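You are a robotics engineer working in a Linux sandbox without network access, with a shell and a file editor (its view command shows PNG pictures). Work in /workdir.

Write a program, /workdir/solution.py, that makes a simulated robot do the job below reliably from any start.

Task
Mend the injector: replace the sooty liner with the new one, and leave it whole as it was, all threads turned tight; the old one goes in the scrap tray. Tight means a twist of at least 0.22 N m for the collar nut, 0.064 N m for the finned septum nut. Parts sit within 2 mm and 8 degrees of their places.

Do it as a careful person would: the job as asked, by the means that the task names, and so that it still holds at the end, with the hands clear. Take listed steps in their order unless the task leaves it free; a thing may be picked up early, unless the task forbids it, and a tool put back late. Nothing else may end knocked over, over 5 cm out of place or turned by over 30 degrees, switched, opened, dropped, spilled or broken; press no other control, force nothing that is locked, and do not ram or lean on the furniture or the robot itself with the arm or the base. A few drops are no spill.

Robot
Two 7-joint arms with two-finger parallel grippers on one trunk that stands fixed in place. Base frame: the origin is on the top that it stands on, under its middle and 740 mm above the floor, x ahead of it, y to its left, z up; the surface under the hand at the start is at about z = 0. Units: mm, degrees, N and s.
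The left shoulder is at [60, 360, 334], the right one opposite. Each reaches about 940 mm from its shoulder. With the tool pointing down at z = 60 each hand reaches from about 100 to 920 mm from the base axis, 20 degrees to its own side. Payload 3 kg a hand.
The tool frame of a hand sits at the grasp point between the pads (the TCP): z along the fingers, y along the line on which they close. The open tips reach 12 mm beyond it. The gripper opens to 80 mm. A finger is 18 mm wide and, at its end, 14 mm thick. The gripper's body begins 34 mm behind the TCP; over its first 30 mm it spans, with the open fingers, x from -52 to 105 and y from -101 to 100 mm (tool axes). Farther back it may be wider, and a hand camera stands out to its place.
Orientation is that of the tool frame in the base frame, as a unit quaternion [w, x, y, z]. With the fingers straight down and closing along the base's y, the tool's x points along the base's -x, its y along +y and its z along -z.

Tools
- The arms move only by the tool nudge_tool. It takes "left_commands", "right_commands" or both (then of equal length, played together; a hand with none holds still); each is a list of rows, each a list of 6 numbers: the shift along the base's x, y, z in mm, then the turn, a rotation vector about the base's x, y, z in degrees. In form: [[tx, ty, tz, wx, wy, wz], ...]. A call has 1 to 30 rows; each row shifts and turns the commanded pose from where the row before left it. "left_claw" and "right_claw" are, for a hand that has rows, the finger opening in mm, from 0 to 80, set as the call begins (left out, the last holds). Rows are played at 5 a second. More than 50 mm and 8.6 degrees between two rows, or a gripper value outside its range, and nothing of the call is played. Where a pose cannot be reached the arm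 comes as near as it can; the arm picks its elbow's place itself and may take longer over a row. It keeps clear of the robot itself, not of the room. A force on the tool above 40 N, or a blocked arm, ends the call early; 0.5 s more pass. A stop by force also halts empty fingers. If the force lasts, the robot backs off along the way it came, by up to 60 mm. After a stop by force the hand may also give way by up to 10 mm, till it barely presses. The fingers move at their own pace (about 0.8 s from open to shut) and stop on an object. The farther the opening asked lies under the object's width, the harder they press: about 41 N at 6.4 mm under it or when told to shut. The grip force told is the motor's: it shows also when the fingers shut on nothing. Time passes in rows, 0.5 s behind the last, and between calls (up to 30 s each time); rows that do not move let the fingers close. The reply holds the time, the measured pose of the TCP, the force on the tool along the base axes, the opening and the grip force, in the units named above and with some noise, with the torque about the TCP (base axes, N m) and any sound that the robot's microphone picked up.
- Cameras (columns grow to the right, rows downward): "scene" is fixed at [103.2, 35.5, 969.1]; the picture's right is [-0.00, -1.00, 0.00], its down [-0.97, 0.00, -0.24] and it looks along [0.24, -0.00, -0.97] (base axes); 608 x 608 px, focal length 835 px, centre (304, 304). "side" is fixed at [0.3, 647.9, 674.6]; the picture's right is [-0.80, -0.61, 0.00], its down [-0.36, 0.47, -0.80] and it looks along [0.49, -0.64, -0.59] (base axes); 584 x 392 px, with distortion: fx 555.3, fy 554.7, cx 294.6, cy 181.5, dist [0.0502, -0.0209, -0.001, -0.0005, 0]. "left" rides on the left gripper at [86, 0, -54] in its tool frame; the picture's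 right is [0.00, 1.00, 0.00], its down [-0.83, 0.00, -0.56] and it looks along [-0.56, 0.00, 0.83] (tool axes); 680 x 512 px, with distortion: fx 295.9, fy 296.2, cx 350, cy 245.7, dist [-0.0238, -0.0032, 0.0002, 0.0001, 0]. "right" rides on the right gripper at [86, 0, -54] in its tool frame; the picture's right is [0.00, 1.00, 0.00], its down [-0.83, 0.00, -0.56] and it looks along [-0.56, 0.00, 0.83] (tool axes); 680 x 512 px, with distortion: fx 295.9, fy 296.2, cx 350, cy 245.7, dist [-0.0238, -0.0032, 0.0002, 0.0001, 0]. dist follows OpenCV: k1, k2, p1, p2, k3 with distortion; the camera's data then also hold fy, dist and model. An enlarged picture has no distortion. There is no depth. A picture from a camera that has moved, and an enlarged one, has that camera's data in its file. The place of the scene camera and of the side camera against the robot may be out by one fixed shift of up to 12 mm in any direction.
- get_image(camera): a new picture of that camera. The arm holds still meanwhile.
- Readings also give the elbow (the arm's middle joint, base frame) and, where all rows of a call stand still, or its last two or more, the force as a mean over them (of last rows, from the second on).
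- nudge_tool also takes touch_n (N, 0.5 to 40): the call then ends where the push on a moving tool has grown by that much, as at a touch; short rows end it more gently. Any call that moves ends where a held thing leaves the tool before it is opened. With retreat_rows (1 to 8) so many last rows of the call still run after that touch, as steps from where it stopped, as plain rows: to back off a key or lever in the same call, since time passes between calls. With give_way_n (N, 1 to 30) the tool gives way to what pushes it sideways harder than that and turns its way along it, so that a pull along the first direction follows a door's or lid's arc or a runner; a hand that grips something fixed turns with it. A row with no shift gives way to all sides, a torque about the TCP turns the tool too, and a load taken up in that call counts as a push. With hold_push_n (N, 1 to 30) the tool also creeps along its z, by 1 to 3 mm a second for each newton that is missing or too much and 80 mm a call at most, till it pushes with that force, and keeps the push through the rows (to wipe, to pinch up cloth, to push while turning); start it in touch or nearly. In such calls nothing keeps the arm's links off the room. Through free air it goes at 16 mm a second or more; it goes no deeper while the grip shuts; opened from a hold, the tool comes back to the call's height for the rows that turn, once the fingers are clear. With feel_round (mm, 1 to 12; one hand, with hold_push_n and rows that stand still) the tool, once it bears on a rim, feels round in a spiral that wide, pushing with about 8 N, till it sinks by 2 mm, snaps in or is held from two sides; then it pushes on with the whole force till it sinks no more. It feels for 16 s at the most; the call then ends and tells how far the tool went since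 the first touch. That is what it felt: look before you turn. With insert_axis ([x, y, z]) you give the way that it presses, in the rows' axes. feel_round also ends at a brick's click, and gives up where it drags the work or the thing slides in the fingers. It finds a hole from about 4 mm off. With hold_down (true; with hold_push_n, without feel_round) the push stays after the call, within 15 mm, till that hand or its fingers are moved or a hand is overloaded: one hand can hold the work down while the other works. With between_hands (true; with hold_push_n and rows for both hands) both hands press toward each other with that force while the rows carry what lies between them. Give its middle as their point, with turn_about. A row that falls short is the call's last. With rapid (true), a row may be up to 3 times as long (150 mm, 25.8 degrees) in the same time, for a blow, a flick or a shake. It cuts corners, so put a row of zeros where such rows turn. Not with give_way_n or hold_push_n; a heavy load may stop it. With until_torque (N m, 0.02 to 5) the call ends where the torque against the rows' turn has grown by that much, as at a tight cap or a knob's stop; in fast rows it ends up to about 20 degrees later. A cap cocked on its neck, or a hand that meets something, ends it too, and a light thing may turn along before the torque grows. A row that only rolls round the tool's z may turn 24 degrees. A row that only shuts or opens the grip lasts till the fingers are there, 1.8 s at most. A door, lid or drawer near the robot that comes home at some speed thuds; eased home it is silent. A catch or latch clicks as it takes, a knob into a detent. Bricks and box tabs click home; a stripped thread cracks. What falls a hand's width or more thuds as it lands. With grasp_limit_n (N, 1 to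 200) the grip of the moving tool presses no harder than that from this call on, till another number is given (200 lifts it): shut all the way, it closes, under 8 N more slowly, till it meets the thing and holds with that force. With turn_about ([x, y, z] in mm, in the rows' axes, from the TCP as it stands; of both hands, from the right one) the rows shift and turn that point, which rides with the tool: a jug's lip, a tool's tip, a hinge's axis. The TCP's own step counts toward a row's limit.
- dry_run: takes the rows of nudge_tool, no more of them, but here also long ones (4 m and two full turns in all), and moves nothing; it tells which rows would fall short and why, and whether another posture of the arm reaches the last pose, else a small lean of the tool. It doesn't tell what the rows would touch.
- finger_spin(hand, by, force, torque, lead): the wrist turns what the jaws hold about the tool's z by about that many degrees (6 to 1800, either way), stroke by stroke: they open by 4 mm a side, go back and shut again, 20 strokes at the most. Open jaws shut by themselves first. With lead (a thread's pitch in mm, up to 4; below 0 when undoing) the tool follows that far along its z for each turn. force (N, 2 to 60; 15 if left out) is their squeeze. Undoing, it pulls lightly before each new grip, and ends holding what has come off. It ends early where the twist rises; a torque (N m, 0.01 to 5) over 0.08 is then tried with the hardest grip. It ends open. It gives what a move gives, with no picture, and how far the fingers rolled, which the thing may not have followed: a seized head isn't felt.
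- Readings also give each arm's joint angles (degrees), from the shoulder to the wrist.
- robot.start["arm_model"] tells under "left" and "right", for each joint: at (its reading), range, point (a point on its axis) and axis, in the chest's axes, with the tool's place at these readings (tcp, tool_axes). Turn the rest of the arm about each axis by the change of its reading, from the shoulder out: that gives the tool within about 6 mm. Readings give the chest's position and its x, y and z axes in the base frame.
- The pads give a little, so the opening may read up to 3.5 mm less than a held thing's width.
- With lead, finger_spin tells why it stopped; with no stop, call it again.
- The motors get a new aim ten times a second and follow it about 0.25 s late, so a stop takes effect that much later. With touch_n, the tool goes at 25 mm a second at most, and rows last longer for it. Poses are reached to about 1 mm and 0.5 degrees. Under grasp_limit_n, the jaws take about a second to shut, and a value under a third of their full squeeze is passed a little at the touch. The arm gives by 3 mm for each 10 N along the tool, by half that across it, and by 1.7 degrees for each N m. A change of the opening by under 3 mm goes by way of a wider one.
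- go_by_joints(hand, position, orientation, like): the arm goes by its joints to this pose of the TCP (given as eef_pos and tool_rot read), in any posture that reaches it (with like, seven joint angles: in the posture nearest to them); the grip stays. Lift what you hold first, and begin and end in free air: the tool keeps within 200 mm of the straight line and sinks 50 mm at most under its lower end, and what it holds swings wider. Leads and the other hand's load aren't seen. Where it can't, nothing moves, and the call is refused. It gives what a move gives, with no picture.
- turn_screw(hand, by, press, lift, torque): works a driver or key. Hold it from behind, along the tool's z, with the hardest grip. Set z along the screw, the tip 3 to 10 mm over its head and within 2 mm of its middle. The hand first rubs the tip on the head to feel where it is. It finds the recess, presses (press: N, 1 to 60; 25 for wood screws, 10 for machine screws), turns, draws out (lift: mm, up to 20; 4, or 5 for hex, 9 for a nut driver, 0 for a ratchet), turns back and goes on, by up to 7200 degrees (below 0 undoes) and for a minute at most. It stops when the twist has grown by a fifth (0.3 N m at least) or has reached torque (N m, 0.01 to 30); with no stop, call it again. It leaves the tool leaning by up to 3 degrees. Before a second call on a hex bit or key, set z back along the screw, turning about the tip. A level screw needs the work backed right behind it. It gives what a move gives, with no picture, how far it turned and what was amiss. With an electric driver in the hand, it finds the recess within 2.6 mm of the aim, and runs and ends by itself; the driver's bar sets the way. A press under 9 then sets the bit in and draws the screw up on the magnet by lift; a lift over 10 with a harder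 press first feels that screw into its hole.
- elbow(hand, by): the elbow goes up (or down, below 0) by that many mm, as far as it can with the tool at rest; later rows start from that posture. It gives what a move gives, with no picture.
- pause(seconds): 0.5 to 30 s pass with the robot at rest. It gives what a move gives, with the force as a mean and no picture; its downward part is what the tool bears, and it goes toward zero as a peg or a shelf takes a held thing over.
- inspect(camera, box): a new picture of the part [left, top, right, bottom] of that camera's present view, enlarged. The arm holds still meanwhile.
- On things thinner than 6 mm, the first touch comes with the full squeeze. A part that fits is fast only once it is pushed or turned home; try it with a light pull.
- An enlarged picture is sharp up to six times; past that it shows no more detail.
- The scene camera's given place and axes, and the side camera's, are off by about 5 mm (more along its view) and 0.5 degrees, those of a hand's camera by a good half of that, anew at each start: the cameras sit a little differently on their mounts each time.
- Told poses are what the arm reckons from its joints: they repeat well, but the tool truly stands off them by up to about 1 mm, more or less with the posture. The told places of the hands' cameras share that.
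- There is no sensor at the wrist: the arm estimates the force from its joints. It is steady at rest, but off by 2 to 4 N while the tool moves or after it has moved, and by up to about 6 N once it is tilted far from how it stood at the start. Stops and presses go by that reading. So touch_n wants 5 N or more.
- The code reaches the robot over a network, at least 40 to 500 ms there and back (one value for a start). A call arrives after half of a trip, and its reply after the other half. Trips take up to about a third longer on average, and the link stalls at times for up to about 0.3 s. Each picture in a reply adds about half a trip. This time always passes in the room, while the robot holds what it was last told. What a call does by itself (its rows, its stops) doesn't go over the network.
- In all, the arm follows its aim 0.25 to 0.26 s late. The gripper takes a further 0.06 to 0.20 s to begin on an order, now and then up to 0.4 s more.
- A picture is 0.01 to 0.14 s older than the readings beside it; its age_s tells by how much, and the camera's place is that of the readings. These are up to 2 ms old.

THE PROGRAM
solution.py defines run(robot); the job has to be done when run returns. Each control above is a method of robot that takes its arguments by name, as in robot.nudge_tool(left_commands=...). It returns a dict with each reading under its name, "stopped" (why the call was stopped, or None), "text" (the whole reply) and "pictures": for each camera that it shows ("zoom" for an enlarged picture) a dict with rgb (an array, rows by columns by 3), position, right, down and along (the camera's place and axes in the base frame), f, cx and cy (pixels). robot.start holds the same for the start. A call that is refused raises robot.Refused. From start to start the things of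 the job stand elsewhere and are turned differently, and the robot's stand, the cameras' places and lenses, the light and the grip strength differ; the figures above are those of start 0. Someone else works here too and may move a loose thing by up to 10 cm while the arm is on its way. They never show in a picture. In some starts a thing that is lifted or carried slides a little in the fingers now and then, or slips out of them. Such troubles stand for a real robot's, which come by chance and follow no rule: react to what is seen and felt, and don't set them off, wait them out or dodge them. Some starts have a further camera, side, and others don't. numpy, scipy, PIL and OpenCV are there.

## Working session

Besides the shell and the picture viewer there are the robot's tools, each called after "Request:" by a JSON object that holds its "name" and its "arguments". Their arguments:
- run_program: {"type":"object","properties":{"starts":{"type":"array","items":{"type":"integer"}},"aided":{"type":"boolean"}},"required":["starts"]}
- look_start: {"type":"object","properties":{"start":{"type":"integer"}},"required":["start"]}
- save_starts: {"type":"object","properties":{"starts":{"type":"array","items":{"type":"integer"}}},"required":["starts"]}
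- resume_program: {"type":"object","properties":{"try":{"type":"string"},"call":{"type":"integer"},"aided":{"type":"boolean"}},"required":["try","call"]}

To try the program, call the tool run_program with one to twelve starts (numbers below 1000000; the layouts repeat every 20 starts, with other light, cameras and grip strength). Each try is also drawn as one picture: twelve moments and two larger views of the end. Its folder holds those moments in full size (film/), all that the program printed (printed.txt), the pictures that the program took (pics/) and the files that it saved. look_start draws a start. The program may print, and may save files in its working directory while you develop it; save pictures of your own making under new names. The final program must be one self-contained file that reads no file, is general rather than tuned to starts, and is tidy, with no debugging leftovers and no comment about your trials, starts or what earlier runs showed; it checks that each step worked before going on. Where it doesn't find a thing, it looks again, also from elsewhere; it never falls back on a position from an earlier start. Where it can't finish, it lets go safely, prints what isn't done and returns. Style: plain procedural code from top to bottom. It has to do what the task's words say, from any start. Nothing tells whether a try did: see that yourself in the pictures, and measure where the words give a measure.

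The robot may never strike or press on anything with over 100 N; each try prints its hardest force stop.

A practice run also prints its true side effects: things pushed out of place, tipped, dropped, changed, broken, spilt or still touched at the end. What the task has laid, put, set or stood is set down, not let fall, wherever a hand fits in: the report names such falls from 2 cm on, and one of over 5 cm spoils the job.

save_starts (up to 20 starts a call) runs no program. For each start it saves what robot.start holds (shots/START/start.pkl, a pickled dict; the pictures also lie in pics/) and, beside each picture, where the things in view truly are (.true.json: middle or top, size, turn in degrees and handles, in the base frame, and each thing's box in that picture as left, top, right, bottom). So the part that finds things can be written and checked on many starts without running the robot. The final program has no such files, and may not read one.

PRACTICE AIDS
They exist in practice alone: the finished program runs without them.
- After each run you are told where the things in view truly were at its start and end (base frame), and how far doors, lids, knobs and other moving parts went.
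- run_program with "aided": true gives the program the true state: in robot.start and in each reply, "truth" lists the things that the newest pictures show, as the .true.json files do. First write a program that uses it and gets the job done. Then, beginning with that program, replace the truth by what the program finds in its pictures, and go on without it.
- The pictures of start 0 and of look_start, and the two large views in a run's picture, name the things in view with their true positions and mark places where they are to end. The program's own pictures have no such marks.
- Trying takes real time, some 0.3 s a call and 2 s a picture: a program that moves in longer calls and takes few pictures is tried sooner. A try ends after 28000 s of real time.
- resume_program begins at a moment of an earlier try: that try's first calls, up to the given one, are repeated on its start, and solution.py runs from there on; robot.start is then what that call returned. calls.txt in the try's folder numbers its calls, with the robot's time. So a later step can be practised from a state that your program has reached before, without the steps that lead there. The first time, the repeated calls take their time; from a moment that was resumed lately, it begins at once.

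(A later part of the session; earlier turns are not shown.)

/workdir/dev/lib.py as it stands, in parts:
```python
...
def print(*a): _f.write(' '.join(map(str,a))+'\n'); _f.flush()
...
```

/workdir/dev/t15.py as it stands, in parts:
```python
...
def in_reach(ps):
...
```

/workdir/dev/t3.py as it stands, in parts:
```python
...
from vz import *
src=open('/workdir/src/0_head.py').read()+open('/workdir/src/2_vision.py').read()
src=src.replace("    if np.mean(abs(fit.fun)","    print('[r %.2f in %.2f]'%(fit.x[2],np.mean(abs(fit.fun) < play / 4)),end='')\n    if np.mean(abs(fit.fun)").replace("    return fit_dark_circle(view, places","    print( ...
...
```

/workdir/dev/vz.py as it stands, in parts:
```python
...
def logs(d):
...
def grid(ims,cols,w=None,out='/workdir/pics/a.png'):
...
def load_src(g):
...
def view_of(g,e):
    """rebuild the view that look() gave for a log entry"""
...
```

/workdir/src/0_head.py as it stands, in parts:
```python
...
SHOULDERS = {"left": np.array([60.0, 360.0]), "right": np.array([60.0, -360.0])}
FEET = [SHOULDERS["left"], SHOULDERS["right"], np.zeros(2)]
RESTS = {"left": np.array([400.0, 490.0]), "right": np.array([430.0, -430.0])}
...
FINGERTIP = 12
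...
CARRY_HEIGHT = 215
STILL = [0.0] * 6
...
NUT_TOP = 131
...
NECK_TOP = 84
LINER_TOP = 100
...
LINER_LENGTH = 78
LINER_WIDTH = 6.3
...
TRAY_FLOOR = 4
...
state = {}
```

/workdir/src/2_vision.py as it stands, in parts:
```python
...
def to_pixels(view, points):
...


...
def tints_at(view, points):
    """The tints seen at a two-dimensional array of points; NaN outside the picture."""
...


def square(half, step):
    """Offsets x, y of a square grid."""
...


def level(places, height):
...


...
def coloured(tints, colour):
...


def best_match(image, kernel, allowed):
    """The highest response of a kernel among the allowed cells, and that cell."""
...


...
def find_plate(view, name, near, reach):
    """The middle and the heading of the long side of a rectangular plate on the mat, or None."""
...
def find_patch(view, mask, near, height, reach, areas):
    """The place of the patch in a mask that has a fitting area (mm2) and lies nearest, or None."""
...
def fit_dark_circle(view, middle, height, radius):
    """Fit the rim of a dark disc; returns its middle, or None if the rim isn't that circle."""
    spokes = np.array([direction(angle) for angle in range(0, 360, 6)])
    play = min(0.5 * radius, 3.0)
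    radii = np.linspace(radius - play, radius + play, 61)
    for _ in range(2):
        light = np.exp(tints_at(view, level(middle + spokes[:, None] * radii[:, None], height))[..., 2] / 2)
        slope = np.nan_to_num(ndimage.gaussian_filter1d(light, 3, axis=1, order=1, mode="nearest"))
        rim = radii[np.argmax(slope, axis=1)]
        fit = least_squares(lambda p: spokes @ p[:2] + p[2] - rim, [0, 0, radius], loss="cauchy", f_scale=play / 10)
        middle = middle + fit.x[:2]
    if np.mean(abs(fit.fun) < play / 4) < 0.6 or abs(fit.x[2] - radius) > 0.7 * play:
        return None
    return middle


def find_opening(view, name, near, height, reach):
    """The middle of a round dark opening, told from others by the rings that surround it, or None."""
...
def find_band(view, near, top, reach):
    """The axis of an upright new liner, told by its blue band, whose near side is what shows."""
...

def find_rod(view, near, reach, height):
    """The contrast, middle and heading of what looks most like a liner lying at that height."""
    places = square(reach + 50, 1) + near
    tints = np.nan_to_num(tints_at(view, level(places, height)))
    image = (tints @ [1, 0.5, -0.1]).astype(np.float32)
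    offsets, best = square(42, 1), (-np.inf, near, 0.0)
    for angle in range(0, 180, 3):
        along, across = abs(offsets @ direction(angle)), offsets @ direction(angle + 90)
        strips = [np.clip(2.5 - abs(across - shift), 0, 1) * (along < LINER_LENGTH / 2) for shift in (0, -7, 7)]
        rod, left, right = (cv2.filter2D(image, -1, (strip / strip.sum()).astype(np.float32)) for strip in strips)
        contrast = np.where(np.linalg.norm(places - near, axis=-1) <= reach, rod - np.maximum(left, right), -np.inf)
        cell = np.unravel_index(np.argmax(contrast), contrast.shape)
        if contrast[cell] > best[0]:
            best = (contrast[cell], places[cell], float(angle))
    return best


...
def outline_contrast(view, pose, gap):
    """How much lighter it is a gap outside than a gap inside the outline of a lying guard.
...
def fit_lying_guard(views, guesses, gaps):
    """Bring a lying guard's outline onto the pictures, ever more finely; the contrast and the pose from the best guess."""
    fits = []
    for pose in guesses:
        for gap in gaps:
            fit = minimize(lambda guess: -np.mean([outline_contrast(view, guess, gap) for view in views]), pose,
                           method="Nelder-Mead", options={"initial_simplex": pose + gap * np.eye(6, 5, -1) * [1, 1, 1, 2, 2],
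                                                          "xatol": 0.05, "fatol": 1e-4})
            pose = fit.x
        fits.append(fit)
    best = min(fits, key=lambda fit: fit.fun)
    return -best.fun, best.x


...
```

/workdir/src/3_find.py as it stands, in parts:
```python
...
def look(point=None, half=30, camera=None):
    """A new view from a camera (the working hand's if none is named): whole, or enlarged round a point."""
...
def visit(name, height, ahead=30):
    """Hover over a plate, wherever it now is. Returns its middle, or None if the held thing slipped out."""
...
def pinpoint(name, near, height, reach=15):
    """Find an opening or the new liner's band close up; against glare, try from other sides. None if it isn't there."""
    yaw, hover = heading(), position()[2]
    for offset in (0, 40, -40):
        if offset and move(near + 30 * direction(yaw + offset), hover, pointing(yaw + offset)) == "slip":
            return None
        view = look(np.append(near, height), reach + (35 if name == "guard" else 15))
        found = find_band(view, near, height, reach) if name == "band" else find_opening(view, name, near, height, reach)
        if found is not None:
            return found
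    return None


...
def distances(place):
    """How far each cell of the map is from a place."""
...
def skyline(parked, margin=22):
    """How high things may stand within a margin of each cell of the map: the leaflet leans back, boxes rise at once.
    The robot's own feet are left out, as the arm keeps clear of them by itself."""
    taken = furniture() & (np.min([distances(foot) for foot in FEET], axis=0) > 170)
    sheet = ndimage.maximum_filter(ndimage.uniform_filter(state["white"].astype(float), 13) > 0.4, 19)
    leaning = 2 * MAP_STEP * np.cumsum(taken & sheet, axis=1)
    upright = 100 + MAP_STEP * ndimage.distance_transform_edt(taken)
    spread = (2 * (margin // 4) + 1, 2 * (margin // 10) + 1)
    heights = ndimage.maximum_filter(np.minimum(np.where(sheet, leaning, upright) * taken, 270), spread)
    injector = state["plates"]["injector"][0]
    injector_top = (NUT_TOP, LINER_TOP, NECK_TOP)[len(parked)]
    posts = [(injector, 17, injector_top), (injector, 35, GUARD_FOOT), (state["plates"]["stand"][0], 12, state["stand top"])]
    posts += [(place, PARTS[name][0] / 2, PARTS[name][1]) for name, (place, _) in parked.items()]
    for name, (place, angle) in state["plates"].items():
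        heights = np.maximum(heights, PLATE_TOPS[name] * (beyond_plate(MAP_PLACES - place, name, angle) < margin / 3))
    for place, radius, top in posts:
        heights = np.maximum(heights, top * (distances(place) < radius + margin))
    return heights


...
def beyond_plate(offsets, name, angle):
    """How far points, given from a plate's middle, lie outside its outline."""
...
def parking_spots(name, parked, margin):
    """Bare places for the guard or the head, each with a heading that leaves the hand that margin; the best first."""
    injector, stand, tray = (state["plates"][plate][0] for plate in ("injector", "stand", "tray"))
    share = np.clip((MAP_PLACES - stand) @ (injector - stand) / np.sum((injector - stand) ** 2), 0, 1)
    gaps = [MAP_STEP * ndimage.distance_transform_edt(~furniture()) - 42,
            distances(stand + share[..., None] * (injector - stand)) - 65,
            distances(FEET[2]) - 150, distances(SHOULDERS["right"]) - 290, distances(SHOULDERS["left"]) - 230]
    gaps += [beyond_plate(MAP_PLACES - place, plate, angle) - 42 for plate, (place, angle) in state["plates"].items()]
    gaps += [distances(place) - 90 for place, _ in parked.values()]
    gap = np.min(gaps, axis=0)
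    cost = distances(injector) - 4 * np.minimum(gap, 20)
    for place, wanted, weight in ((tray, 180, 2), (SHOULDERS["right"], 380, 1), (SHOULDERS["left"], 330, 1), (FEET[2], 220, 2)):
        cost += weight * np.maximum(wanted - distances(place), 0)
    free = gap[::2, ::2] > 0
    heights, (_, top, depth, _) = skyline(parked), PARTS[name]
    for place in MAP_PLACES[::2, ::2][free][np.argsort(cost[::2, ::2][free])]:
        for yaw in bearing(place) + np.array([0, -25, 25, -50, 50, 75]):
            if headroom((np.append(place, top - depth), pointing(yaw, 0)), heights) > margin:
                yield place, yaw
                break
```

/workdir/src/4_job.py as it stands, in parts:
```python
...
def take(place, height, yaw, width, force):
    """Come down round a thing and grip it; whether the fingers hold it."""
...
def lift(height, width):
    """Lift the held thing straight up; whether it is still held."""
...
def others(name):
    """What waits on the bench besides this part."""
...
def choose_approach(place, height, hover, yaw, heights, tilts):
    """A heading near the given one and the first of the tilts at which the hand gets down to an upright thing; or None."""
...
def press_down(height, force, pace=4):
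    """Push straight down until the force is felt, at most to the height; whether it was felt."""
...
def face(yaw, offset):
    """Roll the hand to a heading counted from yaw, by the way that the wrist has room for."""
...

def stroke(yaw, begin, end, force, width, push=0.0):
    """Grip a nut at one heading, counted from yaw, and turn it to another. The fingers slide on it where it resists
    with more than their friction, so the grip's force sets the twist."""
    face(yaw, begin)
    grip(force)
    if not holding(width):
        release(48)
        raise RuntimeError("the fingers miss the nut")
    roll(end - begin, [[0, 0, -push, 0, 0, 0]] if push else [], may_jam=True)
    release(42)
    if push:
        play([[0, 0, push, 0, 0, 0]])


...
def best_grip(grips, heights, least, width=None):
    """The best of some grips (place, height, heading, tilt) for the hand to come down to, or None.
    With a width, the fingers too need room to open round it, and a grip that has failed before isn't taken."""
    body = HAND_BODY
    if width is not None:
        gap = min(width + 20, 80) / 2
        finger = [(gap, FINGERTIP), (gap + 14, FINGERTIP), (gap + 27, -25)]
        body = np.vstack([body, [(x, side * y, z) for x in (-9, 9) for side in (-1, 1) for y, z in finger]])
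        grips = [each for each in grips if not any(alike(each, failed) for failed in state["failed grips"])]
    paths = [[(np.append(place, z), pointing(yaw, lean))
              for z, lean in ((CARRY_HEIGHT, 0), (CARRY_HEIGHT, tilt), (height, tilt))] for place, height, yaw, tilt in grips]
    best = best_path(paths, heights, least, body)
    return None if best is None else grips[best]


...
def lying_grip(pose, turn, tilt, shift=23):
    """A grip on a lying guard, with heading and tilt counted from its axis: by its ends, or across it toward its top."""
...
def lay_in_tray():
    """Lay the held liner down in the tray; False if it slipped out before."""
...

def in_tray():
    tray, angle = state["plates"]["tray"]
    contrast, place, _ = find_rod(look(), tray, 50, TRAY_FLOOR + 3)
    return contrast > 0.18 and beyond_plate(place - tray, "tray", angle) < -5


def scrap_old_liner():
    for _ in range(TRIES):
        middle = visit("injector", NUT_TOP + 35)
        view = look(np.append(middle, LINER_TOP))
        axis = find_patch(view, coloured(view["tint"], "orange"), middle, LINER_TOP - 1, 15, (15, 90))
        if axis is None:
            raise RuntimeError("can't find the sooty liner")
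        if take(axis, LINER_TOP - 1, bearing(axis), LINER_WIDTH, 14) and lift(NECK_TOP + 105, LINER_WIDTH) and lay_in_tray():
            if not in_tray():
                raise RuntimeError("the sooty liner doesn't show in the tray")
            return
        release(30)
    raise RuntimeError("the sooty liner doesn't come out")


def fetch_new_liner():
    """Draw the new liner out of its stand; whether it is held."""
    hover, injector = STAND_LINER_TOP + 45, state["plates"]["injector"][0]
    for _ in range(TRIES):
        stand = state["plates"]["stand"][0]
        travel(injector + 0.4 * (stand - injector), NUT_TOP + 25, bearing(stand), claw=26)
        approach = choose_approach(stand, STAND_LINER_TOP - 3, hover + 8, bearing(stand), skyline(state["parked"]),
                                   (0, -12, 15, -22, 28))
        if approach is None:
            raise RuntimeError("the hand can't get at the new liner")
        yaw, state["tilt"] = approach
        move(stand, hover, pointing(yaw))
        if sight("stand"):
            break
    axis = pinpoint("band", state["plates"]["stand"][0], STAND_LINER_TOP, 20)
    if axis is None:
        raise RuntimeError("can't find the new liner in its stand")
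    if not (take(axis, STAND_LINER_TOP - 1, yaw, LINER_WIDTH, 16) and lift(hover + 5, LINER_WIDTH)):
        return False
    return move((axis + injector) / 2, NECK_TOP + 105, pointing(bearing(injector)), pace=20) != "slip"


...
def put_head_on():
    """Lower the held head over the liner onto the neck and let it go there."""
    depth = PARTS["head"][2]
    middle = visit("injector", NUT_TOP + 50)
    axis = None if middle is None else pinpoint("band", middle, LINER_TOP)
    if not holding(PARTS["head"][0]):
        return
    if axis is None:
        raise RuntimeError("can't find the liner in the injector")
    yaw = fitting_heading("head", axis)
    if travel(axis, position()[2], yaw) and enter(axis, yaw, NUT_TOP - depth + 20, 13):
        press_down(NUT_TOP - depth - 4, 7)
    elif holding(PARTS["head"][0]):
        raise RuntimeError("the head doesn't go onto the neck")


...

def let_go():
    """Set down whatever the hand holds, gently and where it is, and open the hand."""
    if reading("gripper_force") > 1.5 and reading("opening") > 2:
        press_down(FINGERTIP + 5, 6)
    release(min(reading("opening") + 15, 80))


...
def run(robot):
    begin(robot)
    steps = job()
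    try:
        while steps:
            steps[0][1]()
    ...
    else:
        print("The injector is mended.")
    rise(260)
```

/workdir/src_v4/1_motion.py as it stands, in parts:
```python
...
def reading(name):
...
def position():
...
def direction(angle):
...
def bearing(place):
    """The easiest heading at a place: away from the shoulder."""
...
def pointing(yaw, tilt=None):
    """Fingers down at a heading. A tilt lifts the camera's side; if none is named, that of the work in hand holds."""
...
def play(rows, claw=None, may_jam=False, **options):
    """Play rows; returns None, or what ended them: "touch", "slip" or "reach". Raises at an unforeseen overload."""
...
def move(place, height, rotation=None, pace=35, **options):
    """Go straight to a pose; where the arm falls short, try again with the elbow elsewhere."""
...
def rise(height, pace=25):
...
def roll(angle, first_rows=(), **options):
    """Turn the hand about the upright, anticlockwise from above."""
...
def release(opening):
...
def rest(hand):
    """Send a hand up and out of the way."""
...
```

```bash
cd /workdir && cp -r src src_v5 && grep -h 'find_rod' runs/0[1-4]*/log.txt | sed -e 's/.*= (//' -e 's/,.*//' | sort -n | awk '{a[NR]=$1} END{print NR, a[1],a[2],a[3],a[int(NR/2)],a[NR]}'; awk 'length>120{print FILENAME":"FNR": "length": "$0}' src/*.py; python3 - <<'E'
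import ast,glob,re
src=''.join(open(f).read() for f in sorted(glob.glob('/workdir/src/*.py')))
t=ast.parse(src)
names=[n.name for n in t.body if isinstance(n,ast.FunctionDef)]+[x.id for n in t.body if isinstance(n,ast.Assign) for x in n.targets]
for n in names:
    c=len(re.findall(r'\b'+n+r'\b',src))
    if c<2: print('unused',n)
# unused locals / args
for f in [n for n in ast.walk(t) if isinstance(n,ast.FunctionDef)]:
    st={x.id for x in ast.walk(f) if isinstance(x,ast.Name) and isinstance(x.ctx,ast.Store)}|{a.arg for a in f.args.args}
    ld={x.id for x in ast.walk(f) if isinstance(x,ast.Name) and isinstance(x.ctx,ast.Load)}
    if st-ld-{'_'}: print(f.name,st-ld-{'_'})
    if st&set(names): print('shadow',f.name,st&set(names))
E
```

```text
71 0.00 0.03 0.04 0.29 0.34
src/2_vision.py:188: 123:     """Bring a lying guard's outline onto the pictures, ever more finely; the contrast and the pose from the best guess."""
src/2_vision.py:193: 125:                            method="Nelder-Mead", options={"initial_simplex": pose + gap * np.eye(6, 5, -1) * [1, 1, 1, 2, 2],
src/2_vision.py:226: 123:     score, cell = best_match(np.nan_to_num(tints[..., 2] + 1.5 * tints[..., 0]), kernel, (abs(y) < 6) & (abs(z - 78) < 20))
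src/3_find.py:115: 121:         found = find_band(view, near, height, reach) if name == "band" else find_opening(view, name, near, height, reach)
src/3_find.py:152: 125:     posts = [(injector, 17, injector_top), (injector, 35, GUARD_FOOT), (state["plates"]["stand"][0], 12, state["stand top"])]
src/3_find.py:178: 122:     """The index of the first path (a list of poses) in reach that leaves the hand room enough, else of the least cramped.
src/3_find.py:181: 134:     return next((index for index in np.argsort(-rooms, kind="stable")[:25] if rooms[index] >= least and in_reach(paths[index])), None)
src/3_find.py:197: 123:     """The axis of the guard, upright or upturned as named, where it stands on the mat or the injector's plate; or None."""
src/3_find.py:216: 128:     for place, wanted, weight in ((tray, 180, 2), (SHOULDERS["right"], 380, 1), (SHOULDERS["left"], 330, 1), (FEET[2], 220, 2)):
src/4_job.py:54: 121:                 room_left = name == "head" or next(parking_spots("head", {name: (place, yaw)}, margin), None) is not None
src/4_job.py:56: 122:                 poses = [(np.append(nearer, NUT_TOP + 76), pointing(yaw)), (np.append(place, top - depth), pointing(yaw))]
src/4_job.py:64: 123:     """A heading near the given one and the first of the tilts at which the hand gets down to an upright thing; or None."""
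src/4_job.py:115: 124:         approach = choose_approach(place, top - depth, position()[2], state["parked"][name][1], skyline(others(name)), (0,))
src/4_job.py:127: 122:     """Keep track of how a waiting part sits in the hand when it is gripped at another heading than it was set down at."""
src/4_job.py:223: 126:               for z, lean in ((CARRY_HEIGHT, 0), (CARRY_HEIGHT, tilt), (height, tilt))] for place, height, yaw, tilt in grips]
src/4_job.py:233: 121:     """A grip on a lying guard, with heading and tilt counted from its axis: by its ends, or across it toward its top."""
src/4_job.py:237: 125:     return pose[:2] + ahead * direction(pose[3]), pose[2] + above + 4, pose[3] + turn, tilt + (pose[4] if turn else -pose[4])
src/4_job.py:277: 127:     return [([lying_grip(pose, *each)], length if each[0] % 180 else width, [lying_grip(goal, *each) for goal in goals], width)
src/4_job.py:349: 126:     """Deal with what may be the guard near a place. Returns how that ended ("stands", "absent", "out of reach") and where."""
src/4_job.py:401: 123:     """Places where the guard may be: where it was last known, then what looks like it from one viewpoint after another."""
src/4_job.py:489: 125:             poses = [(end + (LINER_LENGTH - 1) * np.append(np.sin(lean) * direction(yaw), np.cos(lean)), pointing(yaw, tilt))
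src/4_job.py:529: 125:         if take(axis, LINER_TOP - 1, bearing(axis), LINER_WIDTH, 14) and lift(NECK_TOP + 105, LINER_WIDTH) and lay_in_tray():
src/4_job.py:735: 129:         state["lenses"][camera] = (np.array(picture["rgb"].shape[1::-1]), picture["f"], np.array([picture["cx"], picture["cy"]]))
src/4_job.py:744: 121:     return [("find the things", get_ready), ("take the guard off", take_guard_off), ("take the head off", take_head_off),
src/4_job.py:745: 121:             ("scrap the sooty liner", scrap_old_liner), ("fit the new liner", fit_new_liner), ("fit the head", fit_head),
shadow fit_dark_circle {'play'}
shadow stroke {'begin'}
```

```bash
cd /workdir && grep 'find_rod' runs/0[1-4]*/log.txt | sed -e 's/:.*= (/ /' -e 's/,.*//' | sort -k2 -n | head -14
```

```text
runs/021_start300/log.txt 0.00
runs/021_start303/log.txt 0.03
runs/021_start319/log.txt 0.04
runs/021_start301/log.txt 0.08
runs/021_start304/log.txt 0.08
runs/021_start308/log.txt 0.09
runs/021_start305/log.txt 0.11
runs/021_start307/log.txt 0.11
runs/021_start314/log.txt 0.14
runs/019_start210/log.txt 0.20
runs/046_start638/log.txt 0.21
runs/046_start630/log.txt 0.23
runs/019_start216/log.txt 0.24
runs/038_start616/log.txt 0.24
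```

```bash
cd /workdir && cat > dev/t16.py <<'E'
import sys,re; sys.path.insert(0,'/workdir/dev')
from vz import *
load_src(globals()); state['bare']=np.zeros((181,181),bool)
ims=[]
for d in sorted(glob.glob('/workdir/runs/046_start*')+glob.glob('/workdir/runs/038_start*')):
    t=open(d+'/log.txt').read(); L=logs(d)
    m=re.search(r'> lay_in_tray.*?pic(\d+).*?> in_tray.*?pic(\d+).*?find_rod view \[(.*?)\]',t,re.S)
    tray=np.array(eval(m[3])); r=[]
    for i in (m[1],m[2]):
        v=view_of(globals(),L[int(i)]); c,p,a=find_rod(v,tray,50,7); r.append('%.2f %s'%(c,np.round(p-tray)))
    print(d[-3:],r)
    if d[-3:] in ('638','630','616'): ims+= [L[int(m[1])]['pic']['rgb'],L[int(m[2])]['pic']['rgb']]
grid(ims,2,600)
E
python3 dev/t16.py
```

```text
600 ['0.23 [28. 32.]', '0.31 [-1.  4.]']
603 ['0.19 [13. 18.]', '0.27 [1. 2.]']
606 ['0.22 [19. 26.]', '0.27 [ 1. -1.]']
607 ['0.20 [26. 30.]', '0.30 [0. 4.]']
609 ['0.21 [29. 17.]', '0.31 [-1.  5.]']
611 ['0.22 [35. 32.]', '0.32 [ 0. -1.]']
612 ['0.18 [42. 11.]', '0.28 [ 1. -2.]']
613 ['0.22 [33. 15.]', '0.33 [-1.  0.]']
615 ['0.20 [39. 10.]', '0.28 [1. 0.]']
616 ['0.17 [10. 44.]', '0.24 [-1.  3.]']
617 ['0.22 [23. 25.]', '0.33 [1. 3.]']
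619 ['0.19 [26. 29.]', '0.29 [1. 5.]']
620 ['0.23 [25. 27.]', '0.24 [-5.  2.]']
621 ['0.22 [30. 30.]', '0.30 [3. 6.]']
622 ['0.20 [32. 37.]', '0.31 [0. 6.]']
624 ['0.24 [29. 26.]', '0.30 [-1. -2.]']
625 ['0.21 [35. 17.]', '0.31 [0. 4.]']
628 ['0.21 [30. 24.]', '0.27 [0. 4.]']
630 ['0.15 [23. 27.]', '0.23 [-1.  2.]']
631 ['0.22 [32. 20.]', '0.30 [ 0. -1.]']
634 ['0.23 [31. 29.]', '0.30 [-1.  7.]']
638 ['0.19 [29. 28.]', '0.21 [0. 1.]']
646 ['0.18 [13. 33.]', '0.27 [-2. -1.]']
651 ['0.22 [30. 25.]', '0.30 [0. 0.]']
```

View /workdir/pics/a.png

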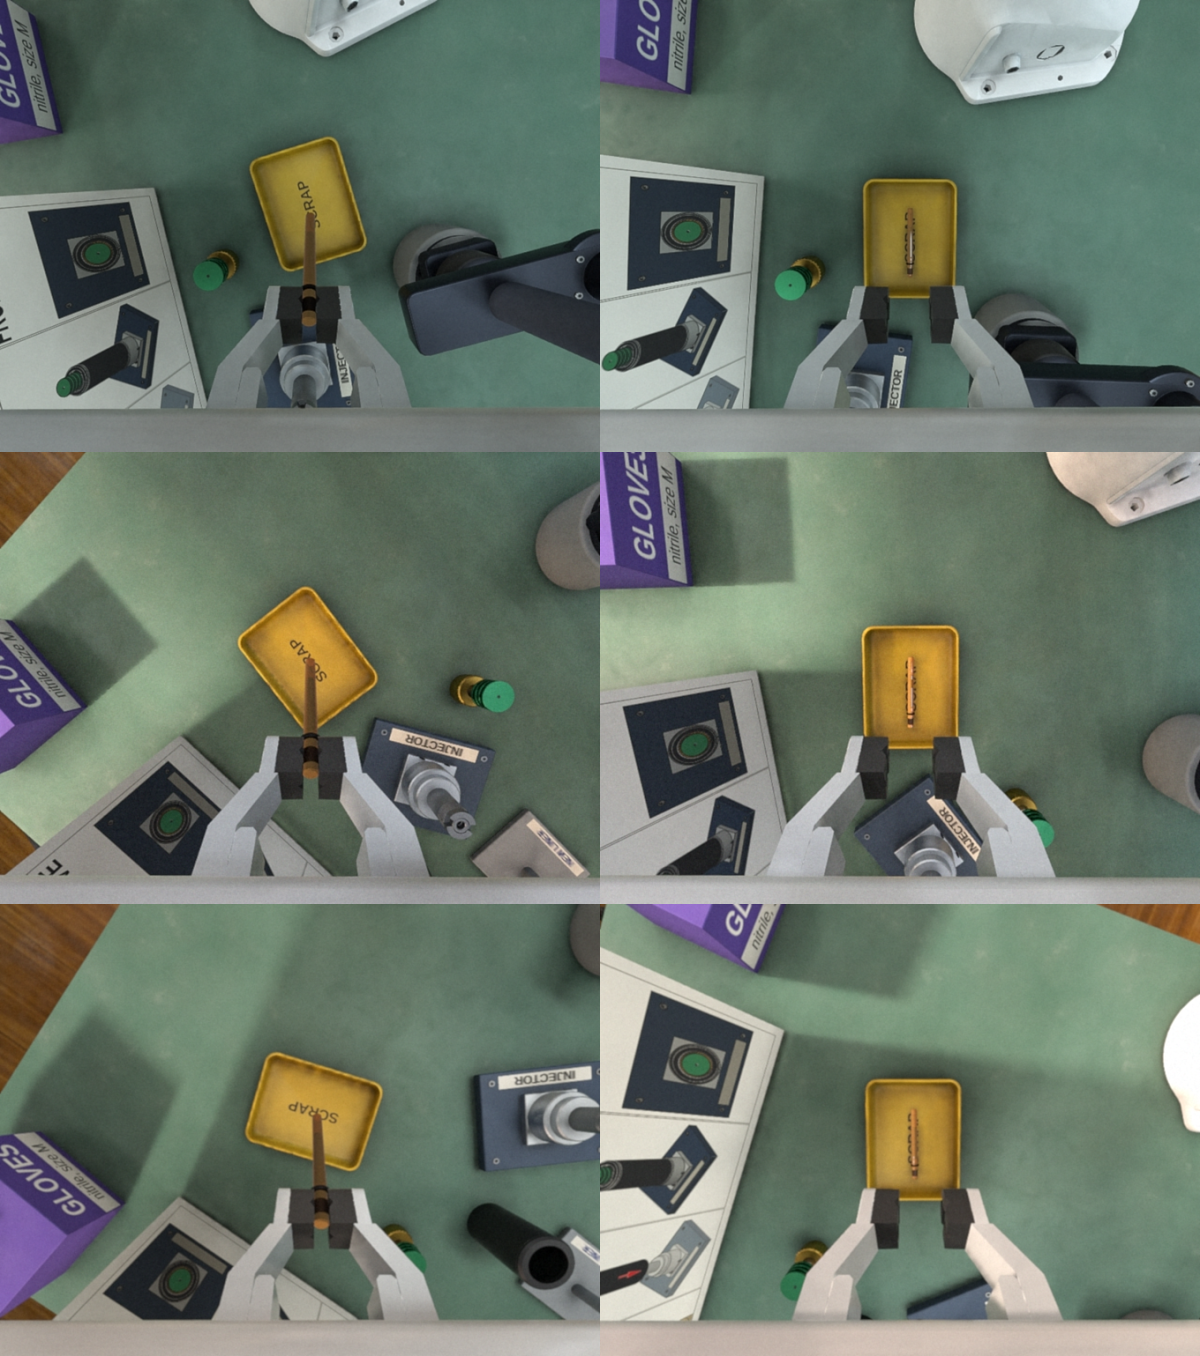

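```bash
cd /workdir && cat > dev/t16.py <<'E'
import sys,re; sys.path.insert(0,'/workdir/dev')
from vz import *
load_src(globals()); state['bare']=np.zeros((181,181),bool)
R=[]
for d in sorted(glob.glob('/workdir/runs/046_start*')+glob.glob('/workdir/runs/038_start*')):
    t=open(d+'/log.txt').read(); L=logs(d)
    m=re.search(r'find_plate view tray \[[^\]]*\] 150 = \(\[(.*?)\],(.*?)\)',t); tray=np.array(eval(m[1])); ang=float(m[2]); r=[]
    for i in re.findall(r'pic(\d+) right \[0, 0, 680, 512\]',t[:t.index('> scrap_old_liner')]):
        v=view_of(globals(),L[int(i)]); off=square(60,4); ins=beyond_plate(off,'tray',ang)<-5
        ti=tints_at(v,level(off+tray,7))
        if np.mean(coloured(ti,'yellow')[ins])<0.7 or np.isnan(ti[ins]).any(): continue
        c,p,a=find_rod(v,tray,50,7); r.append((round(float(c),2),round(float(beyond_plate(p-tray,'tray',ang)))))
    print(d[-3:],r)
E
python3 dev/t16.py
```

```text
600 []
603 []
606 []
607 []
609 []
611 []
612 []
613 []
615 []
616 []
617 []
619 []
620 []
621 []
622 []
624 []
625 []
628 []
630 []
631 []
634 []
638 []
646 []
651 []
```

```bash
cd /workdir && cat > dev/t16.py <<'E'
import sys,re; sys.path.insert(0,'/workdir/dev')
from vz import *
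load_src(globals()); state['bare']=np.zeros((181,181),bool)
for d in sorted(glob.glob('/workdir/runs/04[57]_start*')):
    L=logs(d); r=[]
    for e in L:
        if e['camera']!='right' or not e['truth']: continue
        T=e['truth']; T=T['things'] if isinstance(T,dict) else T
        tr=[a for a in T if a['name']=='scrap tray']
        if not tr or e['pic']['f']>310: continue
        v=view_of(globals(),e); tray=np.array(tr[0].get('centre',tr[0].get('top')))[:2]
        if np.linalg.norm(v['position'][:2]-tray)>170: continue
        f=find_plate(v,'tray',tray,20)
        if f is None: continue
        c,p,a=find_rod(v,f[0],50,7); r.append((round(float(c),2),round(float(beyond_plate(p-f[0],'tray',f[1])))))
        if len(r)>3: break
    print(d[-3:],r)
E
python3 dev/t16.py
```

```text
540 []
541 []
542 []
543 []
544 []
545 []
547 []
548 []
550 []
551 []
554 []
558 []
560 []
561 []
562 []
564 []
565 []
566 []
567 []
569 []
570 []
575 []
577 []
579 []
```

```bash
cd /workdir && cat > dev/t16.py <<'E'
import sys,re; sys.path.insert(0,'/workdir/dev')
from vz import *
load_src(globals()); state['bare']=np.zeros((181,181),bool)
for d in sorted(glob.glob('/workdir/runs/04[57]_start*')):
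    L=logs(d); r=[]; t=open(d+'/log.txt').read()
    tray=np.array(eval(re.search(r'find_plate view tray .*? = \(\[(.*?)\]',t)[1]))
    for e in L:
        if e['camera']!='right' or e['pic']['f']>400: continue
        v=view_of(globals(),e)
        if np.linalg.norm(v['position'][:2]-tray)>200: continue
        px=to_pixels(v,np.append(tray,7)); 
        if not (80<px[0]<600 and 60<px[1]<300): continue
        f=find_plate(v,'tray',tray,30)
        if f is None: continue
        c,p,a=find_rod(v,f[0],50,7); r.append((round(float(c),2),round(float(beyond_plate(p-f[0],'tray',f[1])))))
        if len(r)>3: break
    print(d[-3:],r, set(round(e['pic']['f']) for e in L if e['camera']=='right') if not r else '')
E
python3 dev/t16.py
```

```text
540 [] {896, 272, 790, 1432, 1182, 1184, 679, 1068, 1069, 1075, 574, 830, 577, 1351, 983, 857, 992, 993, 996, 998, 877, 1274}
541 [] {1063, 1164, 1069, 1166, 1423, 272, 978, 1075, 983, 568, 665, 1274, 1343}
542 [(0.07, -49)] 
543 [] {1163, 1165, 272, 1052, 1442, 1063, 1070, 568, 570, 828, 838, 583, 1352, 842, 587, 978, 857, 986, 613, 1266}
544 [] {1432, 1063, 938, 568, 1164, 1069, 1163, 879, 272, 792, 1266, 978, 658, 983, 1336, 570, 1052}
545 [] {911, 272, 1174, 1432, 797, 933, 1193, 685, 1069, 1079, 570, 573, 1351, 841, 843, 844, 845, 846, 1104, 849, 988, 989, 992, 993, 1270, 890}
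547 [] {993, 1058, 1063, 272, 1040, 1266, 1427, 566, 1174, 1052, 1182, 1343}
548 [] {272, 656, 791, 1432, 538, 1184, 546, 1063, 1072, 1075, 568, 830, 1343, 834, 838, 842, 846, 849, 850, 852, 853, 983, 986, 988, 865, 1270, 1151}
550 [] {992, 1442, 1123, 804, 796, 1063, 877, 878, 272, 572, 570, 1172, 823, 1049, 1274, 988, 889, 1343}
551 [] {1088, 993, 998, 1351, 1063, 1070, 942, 272, 1233, 784, 1180, 663, 1432, 1274, 572, 734}
554 [] {1063, 1258, 568, 1165, 272, 671, 978, 1427, 1047, 1011, 754, 983, 853, 1046, 827, 1180, 1343}
558 [] {272, 1180, 1187, 1443, 804, 1070, 1075, 822, 830, 1087, 831, 574, 575, 1350, 841, 842, 846, 848, 853, 983, 992, 864, 997, 873, 1274}
560 [] {998, 1352, 1069, 272, 1041, 1138, 1266, 663, 1432, 986, 573, 1183}
561 [] {1056, 864, 1193, 1135, 272, 1266, 978, 1428, 820, 566, 983, 1052, 894, 1343}
562 [] {992, 1185, 1441, 1088, 1187, 1069, 272, 1361, 1266, 665, 988, 575}
564 [] {1281, 993, 802, 929, 1353, 876, 1133, 272, 1075, 1172, 1432, 1081, 570, 988}
565 [] {992, 993, 1442, 1283, 1352, 1069, 272, 1172, 1173, 663, 988, 574, 1087}
566 [] {1057, 1063, 1352, 1258, 973, 272, 1104, 1428, 661, 565, 663, 1173, 986, 988}
567 [] {1063, 1352, 1258, 1052, 272, 1180, 1202, 661, 1432, 570, 988}
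569 [] {1052, 272, 1180, 1266, 658, 1428, 665, 1110, 1048, 985, 988, 1343}
570 [] {568, 1165, 1052, 272, 1040, 1266, 1171, 658, 983, 1432, 988, 1343}
575 [] {1063, 1069, 272, 1266, 570, 1173, 982, 663, 1432, 986, 988, 1343}
577 [] {992, 1187, 1063, 272, 1266, 1427, 570, 1173, 1046, 663, 986, 988, 1343}
579 [] {992, 1281, 1442, 1187, 1058, 997, 998, 1352, 1052, 272, 665, 1180, 574}
```

```bash
cd /workdir && cat > /tmp/ed.py <<'E'
def sub(f,*pairs):
    p='/workdir/src/'+f; s=open(p).read()
    for a,b in pairs:
        assert s.count(a)==1,(f,s.count(a),a)
        s=s.replace(a,b)
    open(p,'w').write(s)

sub('2_vision.py',
('''    play = min(0.5 * radius, 3.0)
    radii = np.linspace(radius - play, radius + play, 61)''','''    slack = min(0.5 * radius, 3.0)
    radii = np.linspace(radius - slack, radius + slack, 61)'''),
('f_scale=play / 10)','f_scale=slack / 10)'),
('np.mean(abs(fit.fun) < play / 4) < 0.6 or abs(fit.x[2] - radius) > 0.7 * play:','np.mean(abs(fit.fun) < slack / 4) < 0.6 or abs(fit.x[2] - radius) > 0.7 * slack:'),
('''"""Bring a lying guard's outline onto the pictures, ever more finely; the contrast and the pose from the best guess."""''',
 '''"""Bring a lying guard's outline onto the pictures, ever more finely; the best fit's contrast and pose."""'''),
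('''            fit = minimize(lambda guess: -np.mean([outline_contrast(view, guess, gap) for view in views]), pose,
                           method="Nelder-Mead", options={"initial_simplex": pose + gap * np.eye(6, 5, -1) * [1, 1, 1, 2, 2],
                                                          "xatol": 0.05, "fatol": 1e-4})
''','''            simplex = pose + gap * np.eye(6, 5, -1) * [1, 1, 1, 2, 2]
            fit = minimize(lambda guess: -np.mean([outline_contrast(view, guess, gap) for view in views]), pose,
                           method="Nelder-Mead", options={"initial_simplex": simplex, "xatol": 0.05, "fatol": 1e-4})
'''),
('''    score, cell = best_match(np.nan_to_num(tints[..., 2] + 1.5 * tints[..., 0]), kernel, (abs(y) < 6) & (abs(z - 78) < 20))
''','''    image = np.nan_to_num(tints[..., 2] + 1.5 * tints[..., 0])
    score, cell = best_match(image, kernel, (abs(y) < 6) & (abs(z - LINER_LENGTH) < 20))
'''),
('''def find_rod(view''','''def find_axis(view, name, near, top, reach):
    """The axis of the new liner, of the sooty liner or of an opening, with its top at that height; or None."""
    if name == "new liner":
        return find_band(view, near, top, reach)
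    if name == "sooty liner":
        return find_patch(view, coloured(view["tint"], "orange"), near, top - 1, reach, (15, 90))
    return find_opening(view, name, near, top, reach)


def find_rod(view'''))

sub('3_find.py',
('''"""Find an opening or the new liner's band close up; against glare, try from other sides. None if it isn't there."""''',
 '''"""Find an opening or an upright liner close up, from other sides too if need be. None if it isn't there."""'''),
('''        found = find_band(view, near, height, reach) if name == "band" else find_opening(view, name, near, height, reach)
''','''        found = find_axis(view, name, near, height, reach)
'''),
('''    injector = state["plates"]["injector"][0]
    injector_top''','''    injector, stand = state["plates"]["injector"][0], state["plates"]["stand"][0]
    injector_top'''),
('(state["plates"]["stand"][0], 12, state["stand top"])]','(stand, 12, state["stand top"])]'),
('''    """The index of the first path (a list of poses) in reach that leaves the hand room enough, else of the least cramped.
    None if even that leaves less than the least."""''','''    """The index of the first path (a list of poses) in reach that leaves the hand room enough, else of the least
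    cramped. None if even that leaves less than the least."""'''),
('''    return next((index for index in np.argsort(-rooms, kind="stable")[:25] if rooms[index] >= least and in_reach(paths[index])), None)
''','''    for index in np.argsort(-rooms, kind="stable")[:25]:
        if rooms[index] >= least and in_reach(paths[index]):
            return index
    return None
'''),
('''"""The axis of the guard, upright or upturned as named, where it stands on the mat or the injector's plate; or None."""''',
 '''"""The axis of the guard, upright or upturned as named, on the mat or the injector's plate; or None."""'''),
('''    for place, wanted, weight in ((tray, 180, 2), (SHOULDERS["right"], 380, 1), (SHOULDERS["left"], 330, 1), (FEET[2], 220, 2)):
''','''    shunned = [(tray, 180, 2), (SHOULDERS["right"], 380, 1), (SHOULDERS["left"], 330, 1), (MAST, 220, 2)]
    for place, wanted, weight in shunned:
'''),
('distances(FEET[2]) - 150','distances(MAST) - 150'))

sub('0_head.py',
('FEET = [SHOULDERS["left"], SHOULDERS["right"], np.zeros(2)]','MAST = np.zeros(2)\nFEET = [SHOULDERS["left"], SHOULDERS["right"], MAST]'))

sub('4_job.py',
('''                room_left = name == "head" or next(parking_spots("head", {name: (place, yaw)}, margin), None) is not None
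                nearer = place - 15 * direction(bearing(place))
                poses = [(np.append(nearer, NUT_TOP + 76), pointing(yaw)), (np.append(place, top - depth), pointing(yaw))]
                if room_left and in_reach(poses):
''','''                room_left = name == "head" or any(parking_spots("head", {name: (place, yaw)}, margin))
                above = np.append(place - 15 * direction(bearing(place)), NUT_TOP + 76)
                if room_left and in_reach([(above, pointing(yaw)), (np.append(place, top - depth), pointing(yaw))]):
'''),
('''"""A heading near the given one and the first of the tilts at which the hand gets down to an upright thing; or None."""''',
 '''"""A heading near the given one and the first tilt at which the hand gets down to an upright thing; or None."""'''),
('''        approach = choose_approach(place, top - depth, position()[2], state["parked"][name][1], skyline(others(name)), (0,))
''','''        parked_yaw = state["parked"][name][1]
        approach = choose_approach(place, top - depth, position()[2], parked_yaw, skyline(others(name)), (0,))
'''),
('''"""Keep track of how a waiting part sits in the hand when it is gripped at another heading than it was set down at."""''',
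 '''"""Keep track of how a part sits in the hand when it is gripped at another heading than it was set down at."""'''),
('''    paths = [[(np.append(place, z), pointing(yaw, lean))
              for z, lean in ((CARRY_HEIGHT, 0), (CARRY_HEIGHT, tilt), (height, tilt))] for place, height, yaw, tilt in grips]
''','''    paths = [[(np.append(place, z), pointing(yaw, lean))
              for z, lean in ((CARRY_HEIGHT, 0), (CARRY_HEIGHT, tilt), (height, tilt))]
             for place, height, yaw, tilt in grips]
'''),
('''"""A grip on a lying guard, with heading and tilt counted from its axis: by its ends, or across it toward its top."""''',
 '''"""A grip on a lying guard, heading and tilt counted from its axis: by its ends, or across it toward its top."""'''),
('''    return pose[:2] + ahead * direction(pose[3]), pose[2] + above + 4, pose[3] + turn, tilt + (pose[4] if turn else -pose[4])
''','''    slope = pose[4] if turn else -pose[4]
    return pose[:2] + ahead * direction(pose[3]), pose[2] + above + 4, pose[3] + turn, tilt + slope
'''),
('''    return [([lying_grip(pose, *each)], length if each[0] % 180 else width, [lying_grip(goal, *each) for goal in goals], width)
            for each in grips if goals]
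''','''    return [([lying_grip(pose, *each)], length if each[0] % 180 else width,
             [lying_grip(goal, *each) for goal in goals], width) for each in grips if goals]
'''),
('''"""Deal with what may be the guard near a place. Returns how that ended ("stands", "absent", "out of reach") and where."""''',
 '''"""Deal with what may be the guard near a place. Returns "stands", "absent" or "out of reach", and where."""'''),
('''"""Places where the guard may be: where it was last known, then what looks like it from one viewpoint after another."""''',
 '''"""Places where the guard may be: where it was last known, then what looks like it in the wide views."""'''),
('''            poses = [(end + (LINER_LENGTH - 1) * np.append(np.sin(lean) * direction(yaw), np.cos(lean)), pointing(yaw, tilt))
                     for lean, tilt in zip(leans, tilts)]
''','''            axes = [np.append(np.sin(lean) * direction(yaw), np.cos(lean)) for lean in leans]
            poses = [(end + (LINER_LENGTH - 1) * axis, pointing(yaw, tilt)) for axis, tilt in zip(axes, tilts)]
'''),
('''def in_tray():
    tray, angle = state["plates"]["tray"]
    contrast, place, _ = find_rod(look(), tray, 50, TRAY_FLOOR + 3)
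    return contrast > 0.18 and beyond_plate(place - tray, "tray", angle) < -5
''','''def in_tray():
    """Whether a liner lies in the tray, seen from here or from either side."""
    tray, angle = state["plates"]["tray"]
    for turn in (0, 30, -60):
        if turn:
            roll(turn)
        contrast, place, _ = find_rod(look(), tray, 50, TRAY_FLOOR + 3)
        if contrast > 0.15 and beyond_plate(place - tray, "tray", angle) < -5:
            return True
    return False
'''),
('''        middle = visit("injector", NUT_TOP + 35)
        view = look(np.append(middle, LINER_TOP))
        axis = find_patch(view, coloured(view["tint"], "orange"), middle, LINER_TOP - 1, 15, (15, 90))
        if axis is None:
            raise RuntimeError("can't find the sooty liner")
        if take(axis, LINER_TOP - 1, bearing(axis), LINER_WIDTH, 14) and lift(NECK_TOP + 105, LINER_WIDTH) and lay_in_tray():
''','''        axis = pinpoint("sooty liner", visit("injector", NUT_TOP + 35), LINER_TOP)
        if axis is None:
            raise RuntimeError("can't find the sooty liner")
        held = take(axis, LINER_TOP - 1, bearing(axis), LINER_WIDTH, 14) and lift(NECK_TOP + 105, LINER_WIDTH)
        if held and lay_in_tray():
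'''),
('pinpoint("band", state["plates"]["stand"][0]','pinpoint("new liner", state["plates"]["stand"][0]'),
('''        middle = visit("injector", NUT_TOP + 35)
        if find_band(look(np.append(middle, LINER_TOP)), middle, LINER_TOP, 8) is not None:
''','''        if pinpoint("new liner", visit("injector", NUT_TOP + 35), LINER_TOP, 8) is not None:
'''),
('pinpoint("band", middle, LINER_TOP)','pinpoint("new liner", middle, LINER_TOP)'),
('''def stroke(yaw, begin, end, force''','''def stroke(yaw, first, last, force'''),
('    face(yaw, begin)\n','    face(yaw, first)\n'),
('roll(end - begin,','roll(last - first,'),
('''def let_go():
    """Set down whatever the hand holds, gently and where it is, and open the hand."""
    if reading("gripper_force") > 1.5 and reading("opening") > 2:
        press_down(FINGERTIP + 5, 6)
    release(min(reading("opening") + 15, 80))
''','''def clear_hands():
    rest("right")


def let_go():
    """Set down whatever the hand holds, gently and where it is, then open the hand and lift it clear."""
    if reading("gripper_force") > 1.5 and reading("opening") > 2:
        press_down(FINGERTIP + 5, 6)
    play([STILL], claw=min(reading("opening") + 15, 80), may_jam=True)
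    move(position()[:2], max(position()[2], 260), pace=15, may_jam=True)
'''),
('''        state["lenses"][camera] = (np.array(picture["rgb"].shape[1::-1]), picture["f"], np.array([picture["cx"], picture["cy"]]))
''','''        size = np.array(picture["rgb"].shape[1::-1])
        state["lenses"][camera] = (size, picture["f"], np.array([picture["cx"], picture["cy"]]))
'''),
('''    return [("find the things", get_ready), ("take the guard off", take_guard_off), ("take the head off", take_head_off),
            ("scrap the sooty liner", scrap_old_liner), ("fit the new liner", fit_new_liner), ("fit the head", fit_head),
            ("tighten the collar nut", tighten_collar), ("tighten the septum nut", tighten_septum_nut),
            ("fit the guard", fit_guard)]
''','''    return [("find the things", get_ready),
            ("take the guard off", take_guard_off),
            ("take the head off", take_head_off),
            ("scrap the sooty liner", scrap_old_liner),
            ("fit the new liner", fit_new_liner),
            ("fit the head", fit_head),
            ("tighten the collar nut", tighten_collar),
            ("tighten the septum nut", tighten_septum_nut),
            ("fit the guard", fit_guard),
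            ("move the hands clear", clear_hands)]
'''),
('''        print("The injector is mended.")
    rise(260)
''','''        print("The injector is mended.")
'''))
E
python3 /tmp/ed.py && awk 'length>120{print FILENAME":"FNR": "length}' src/*.py; dev/b.sh
```

```text
(no output)
```

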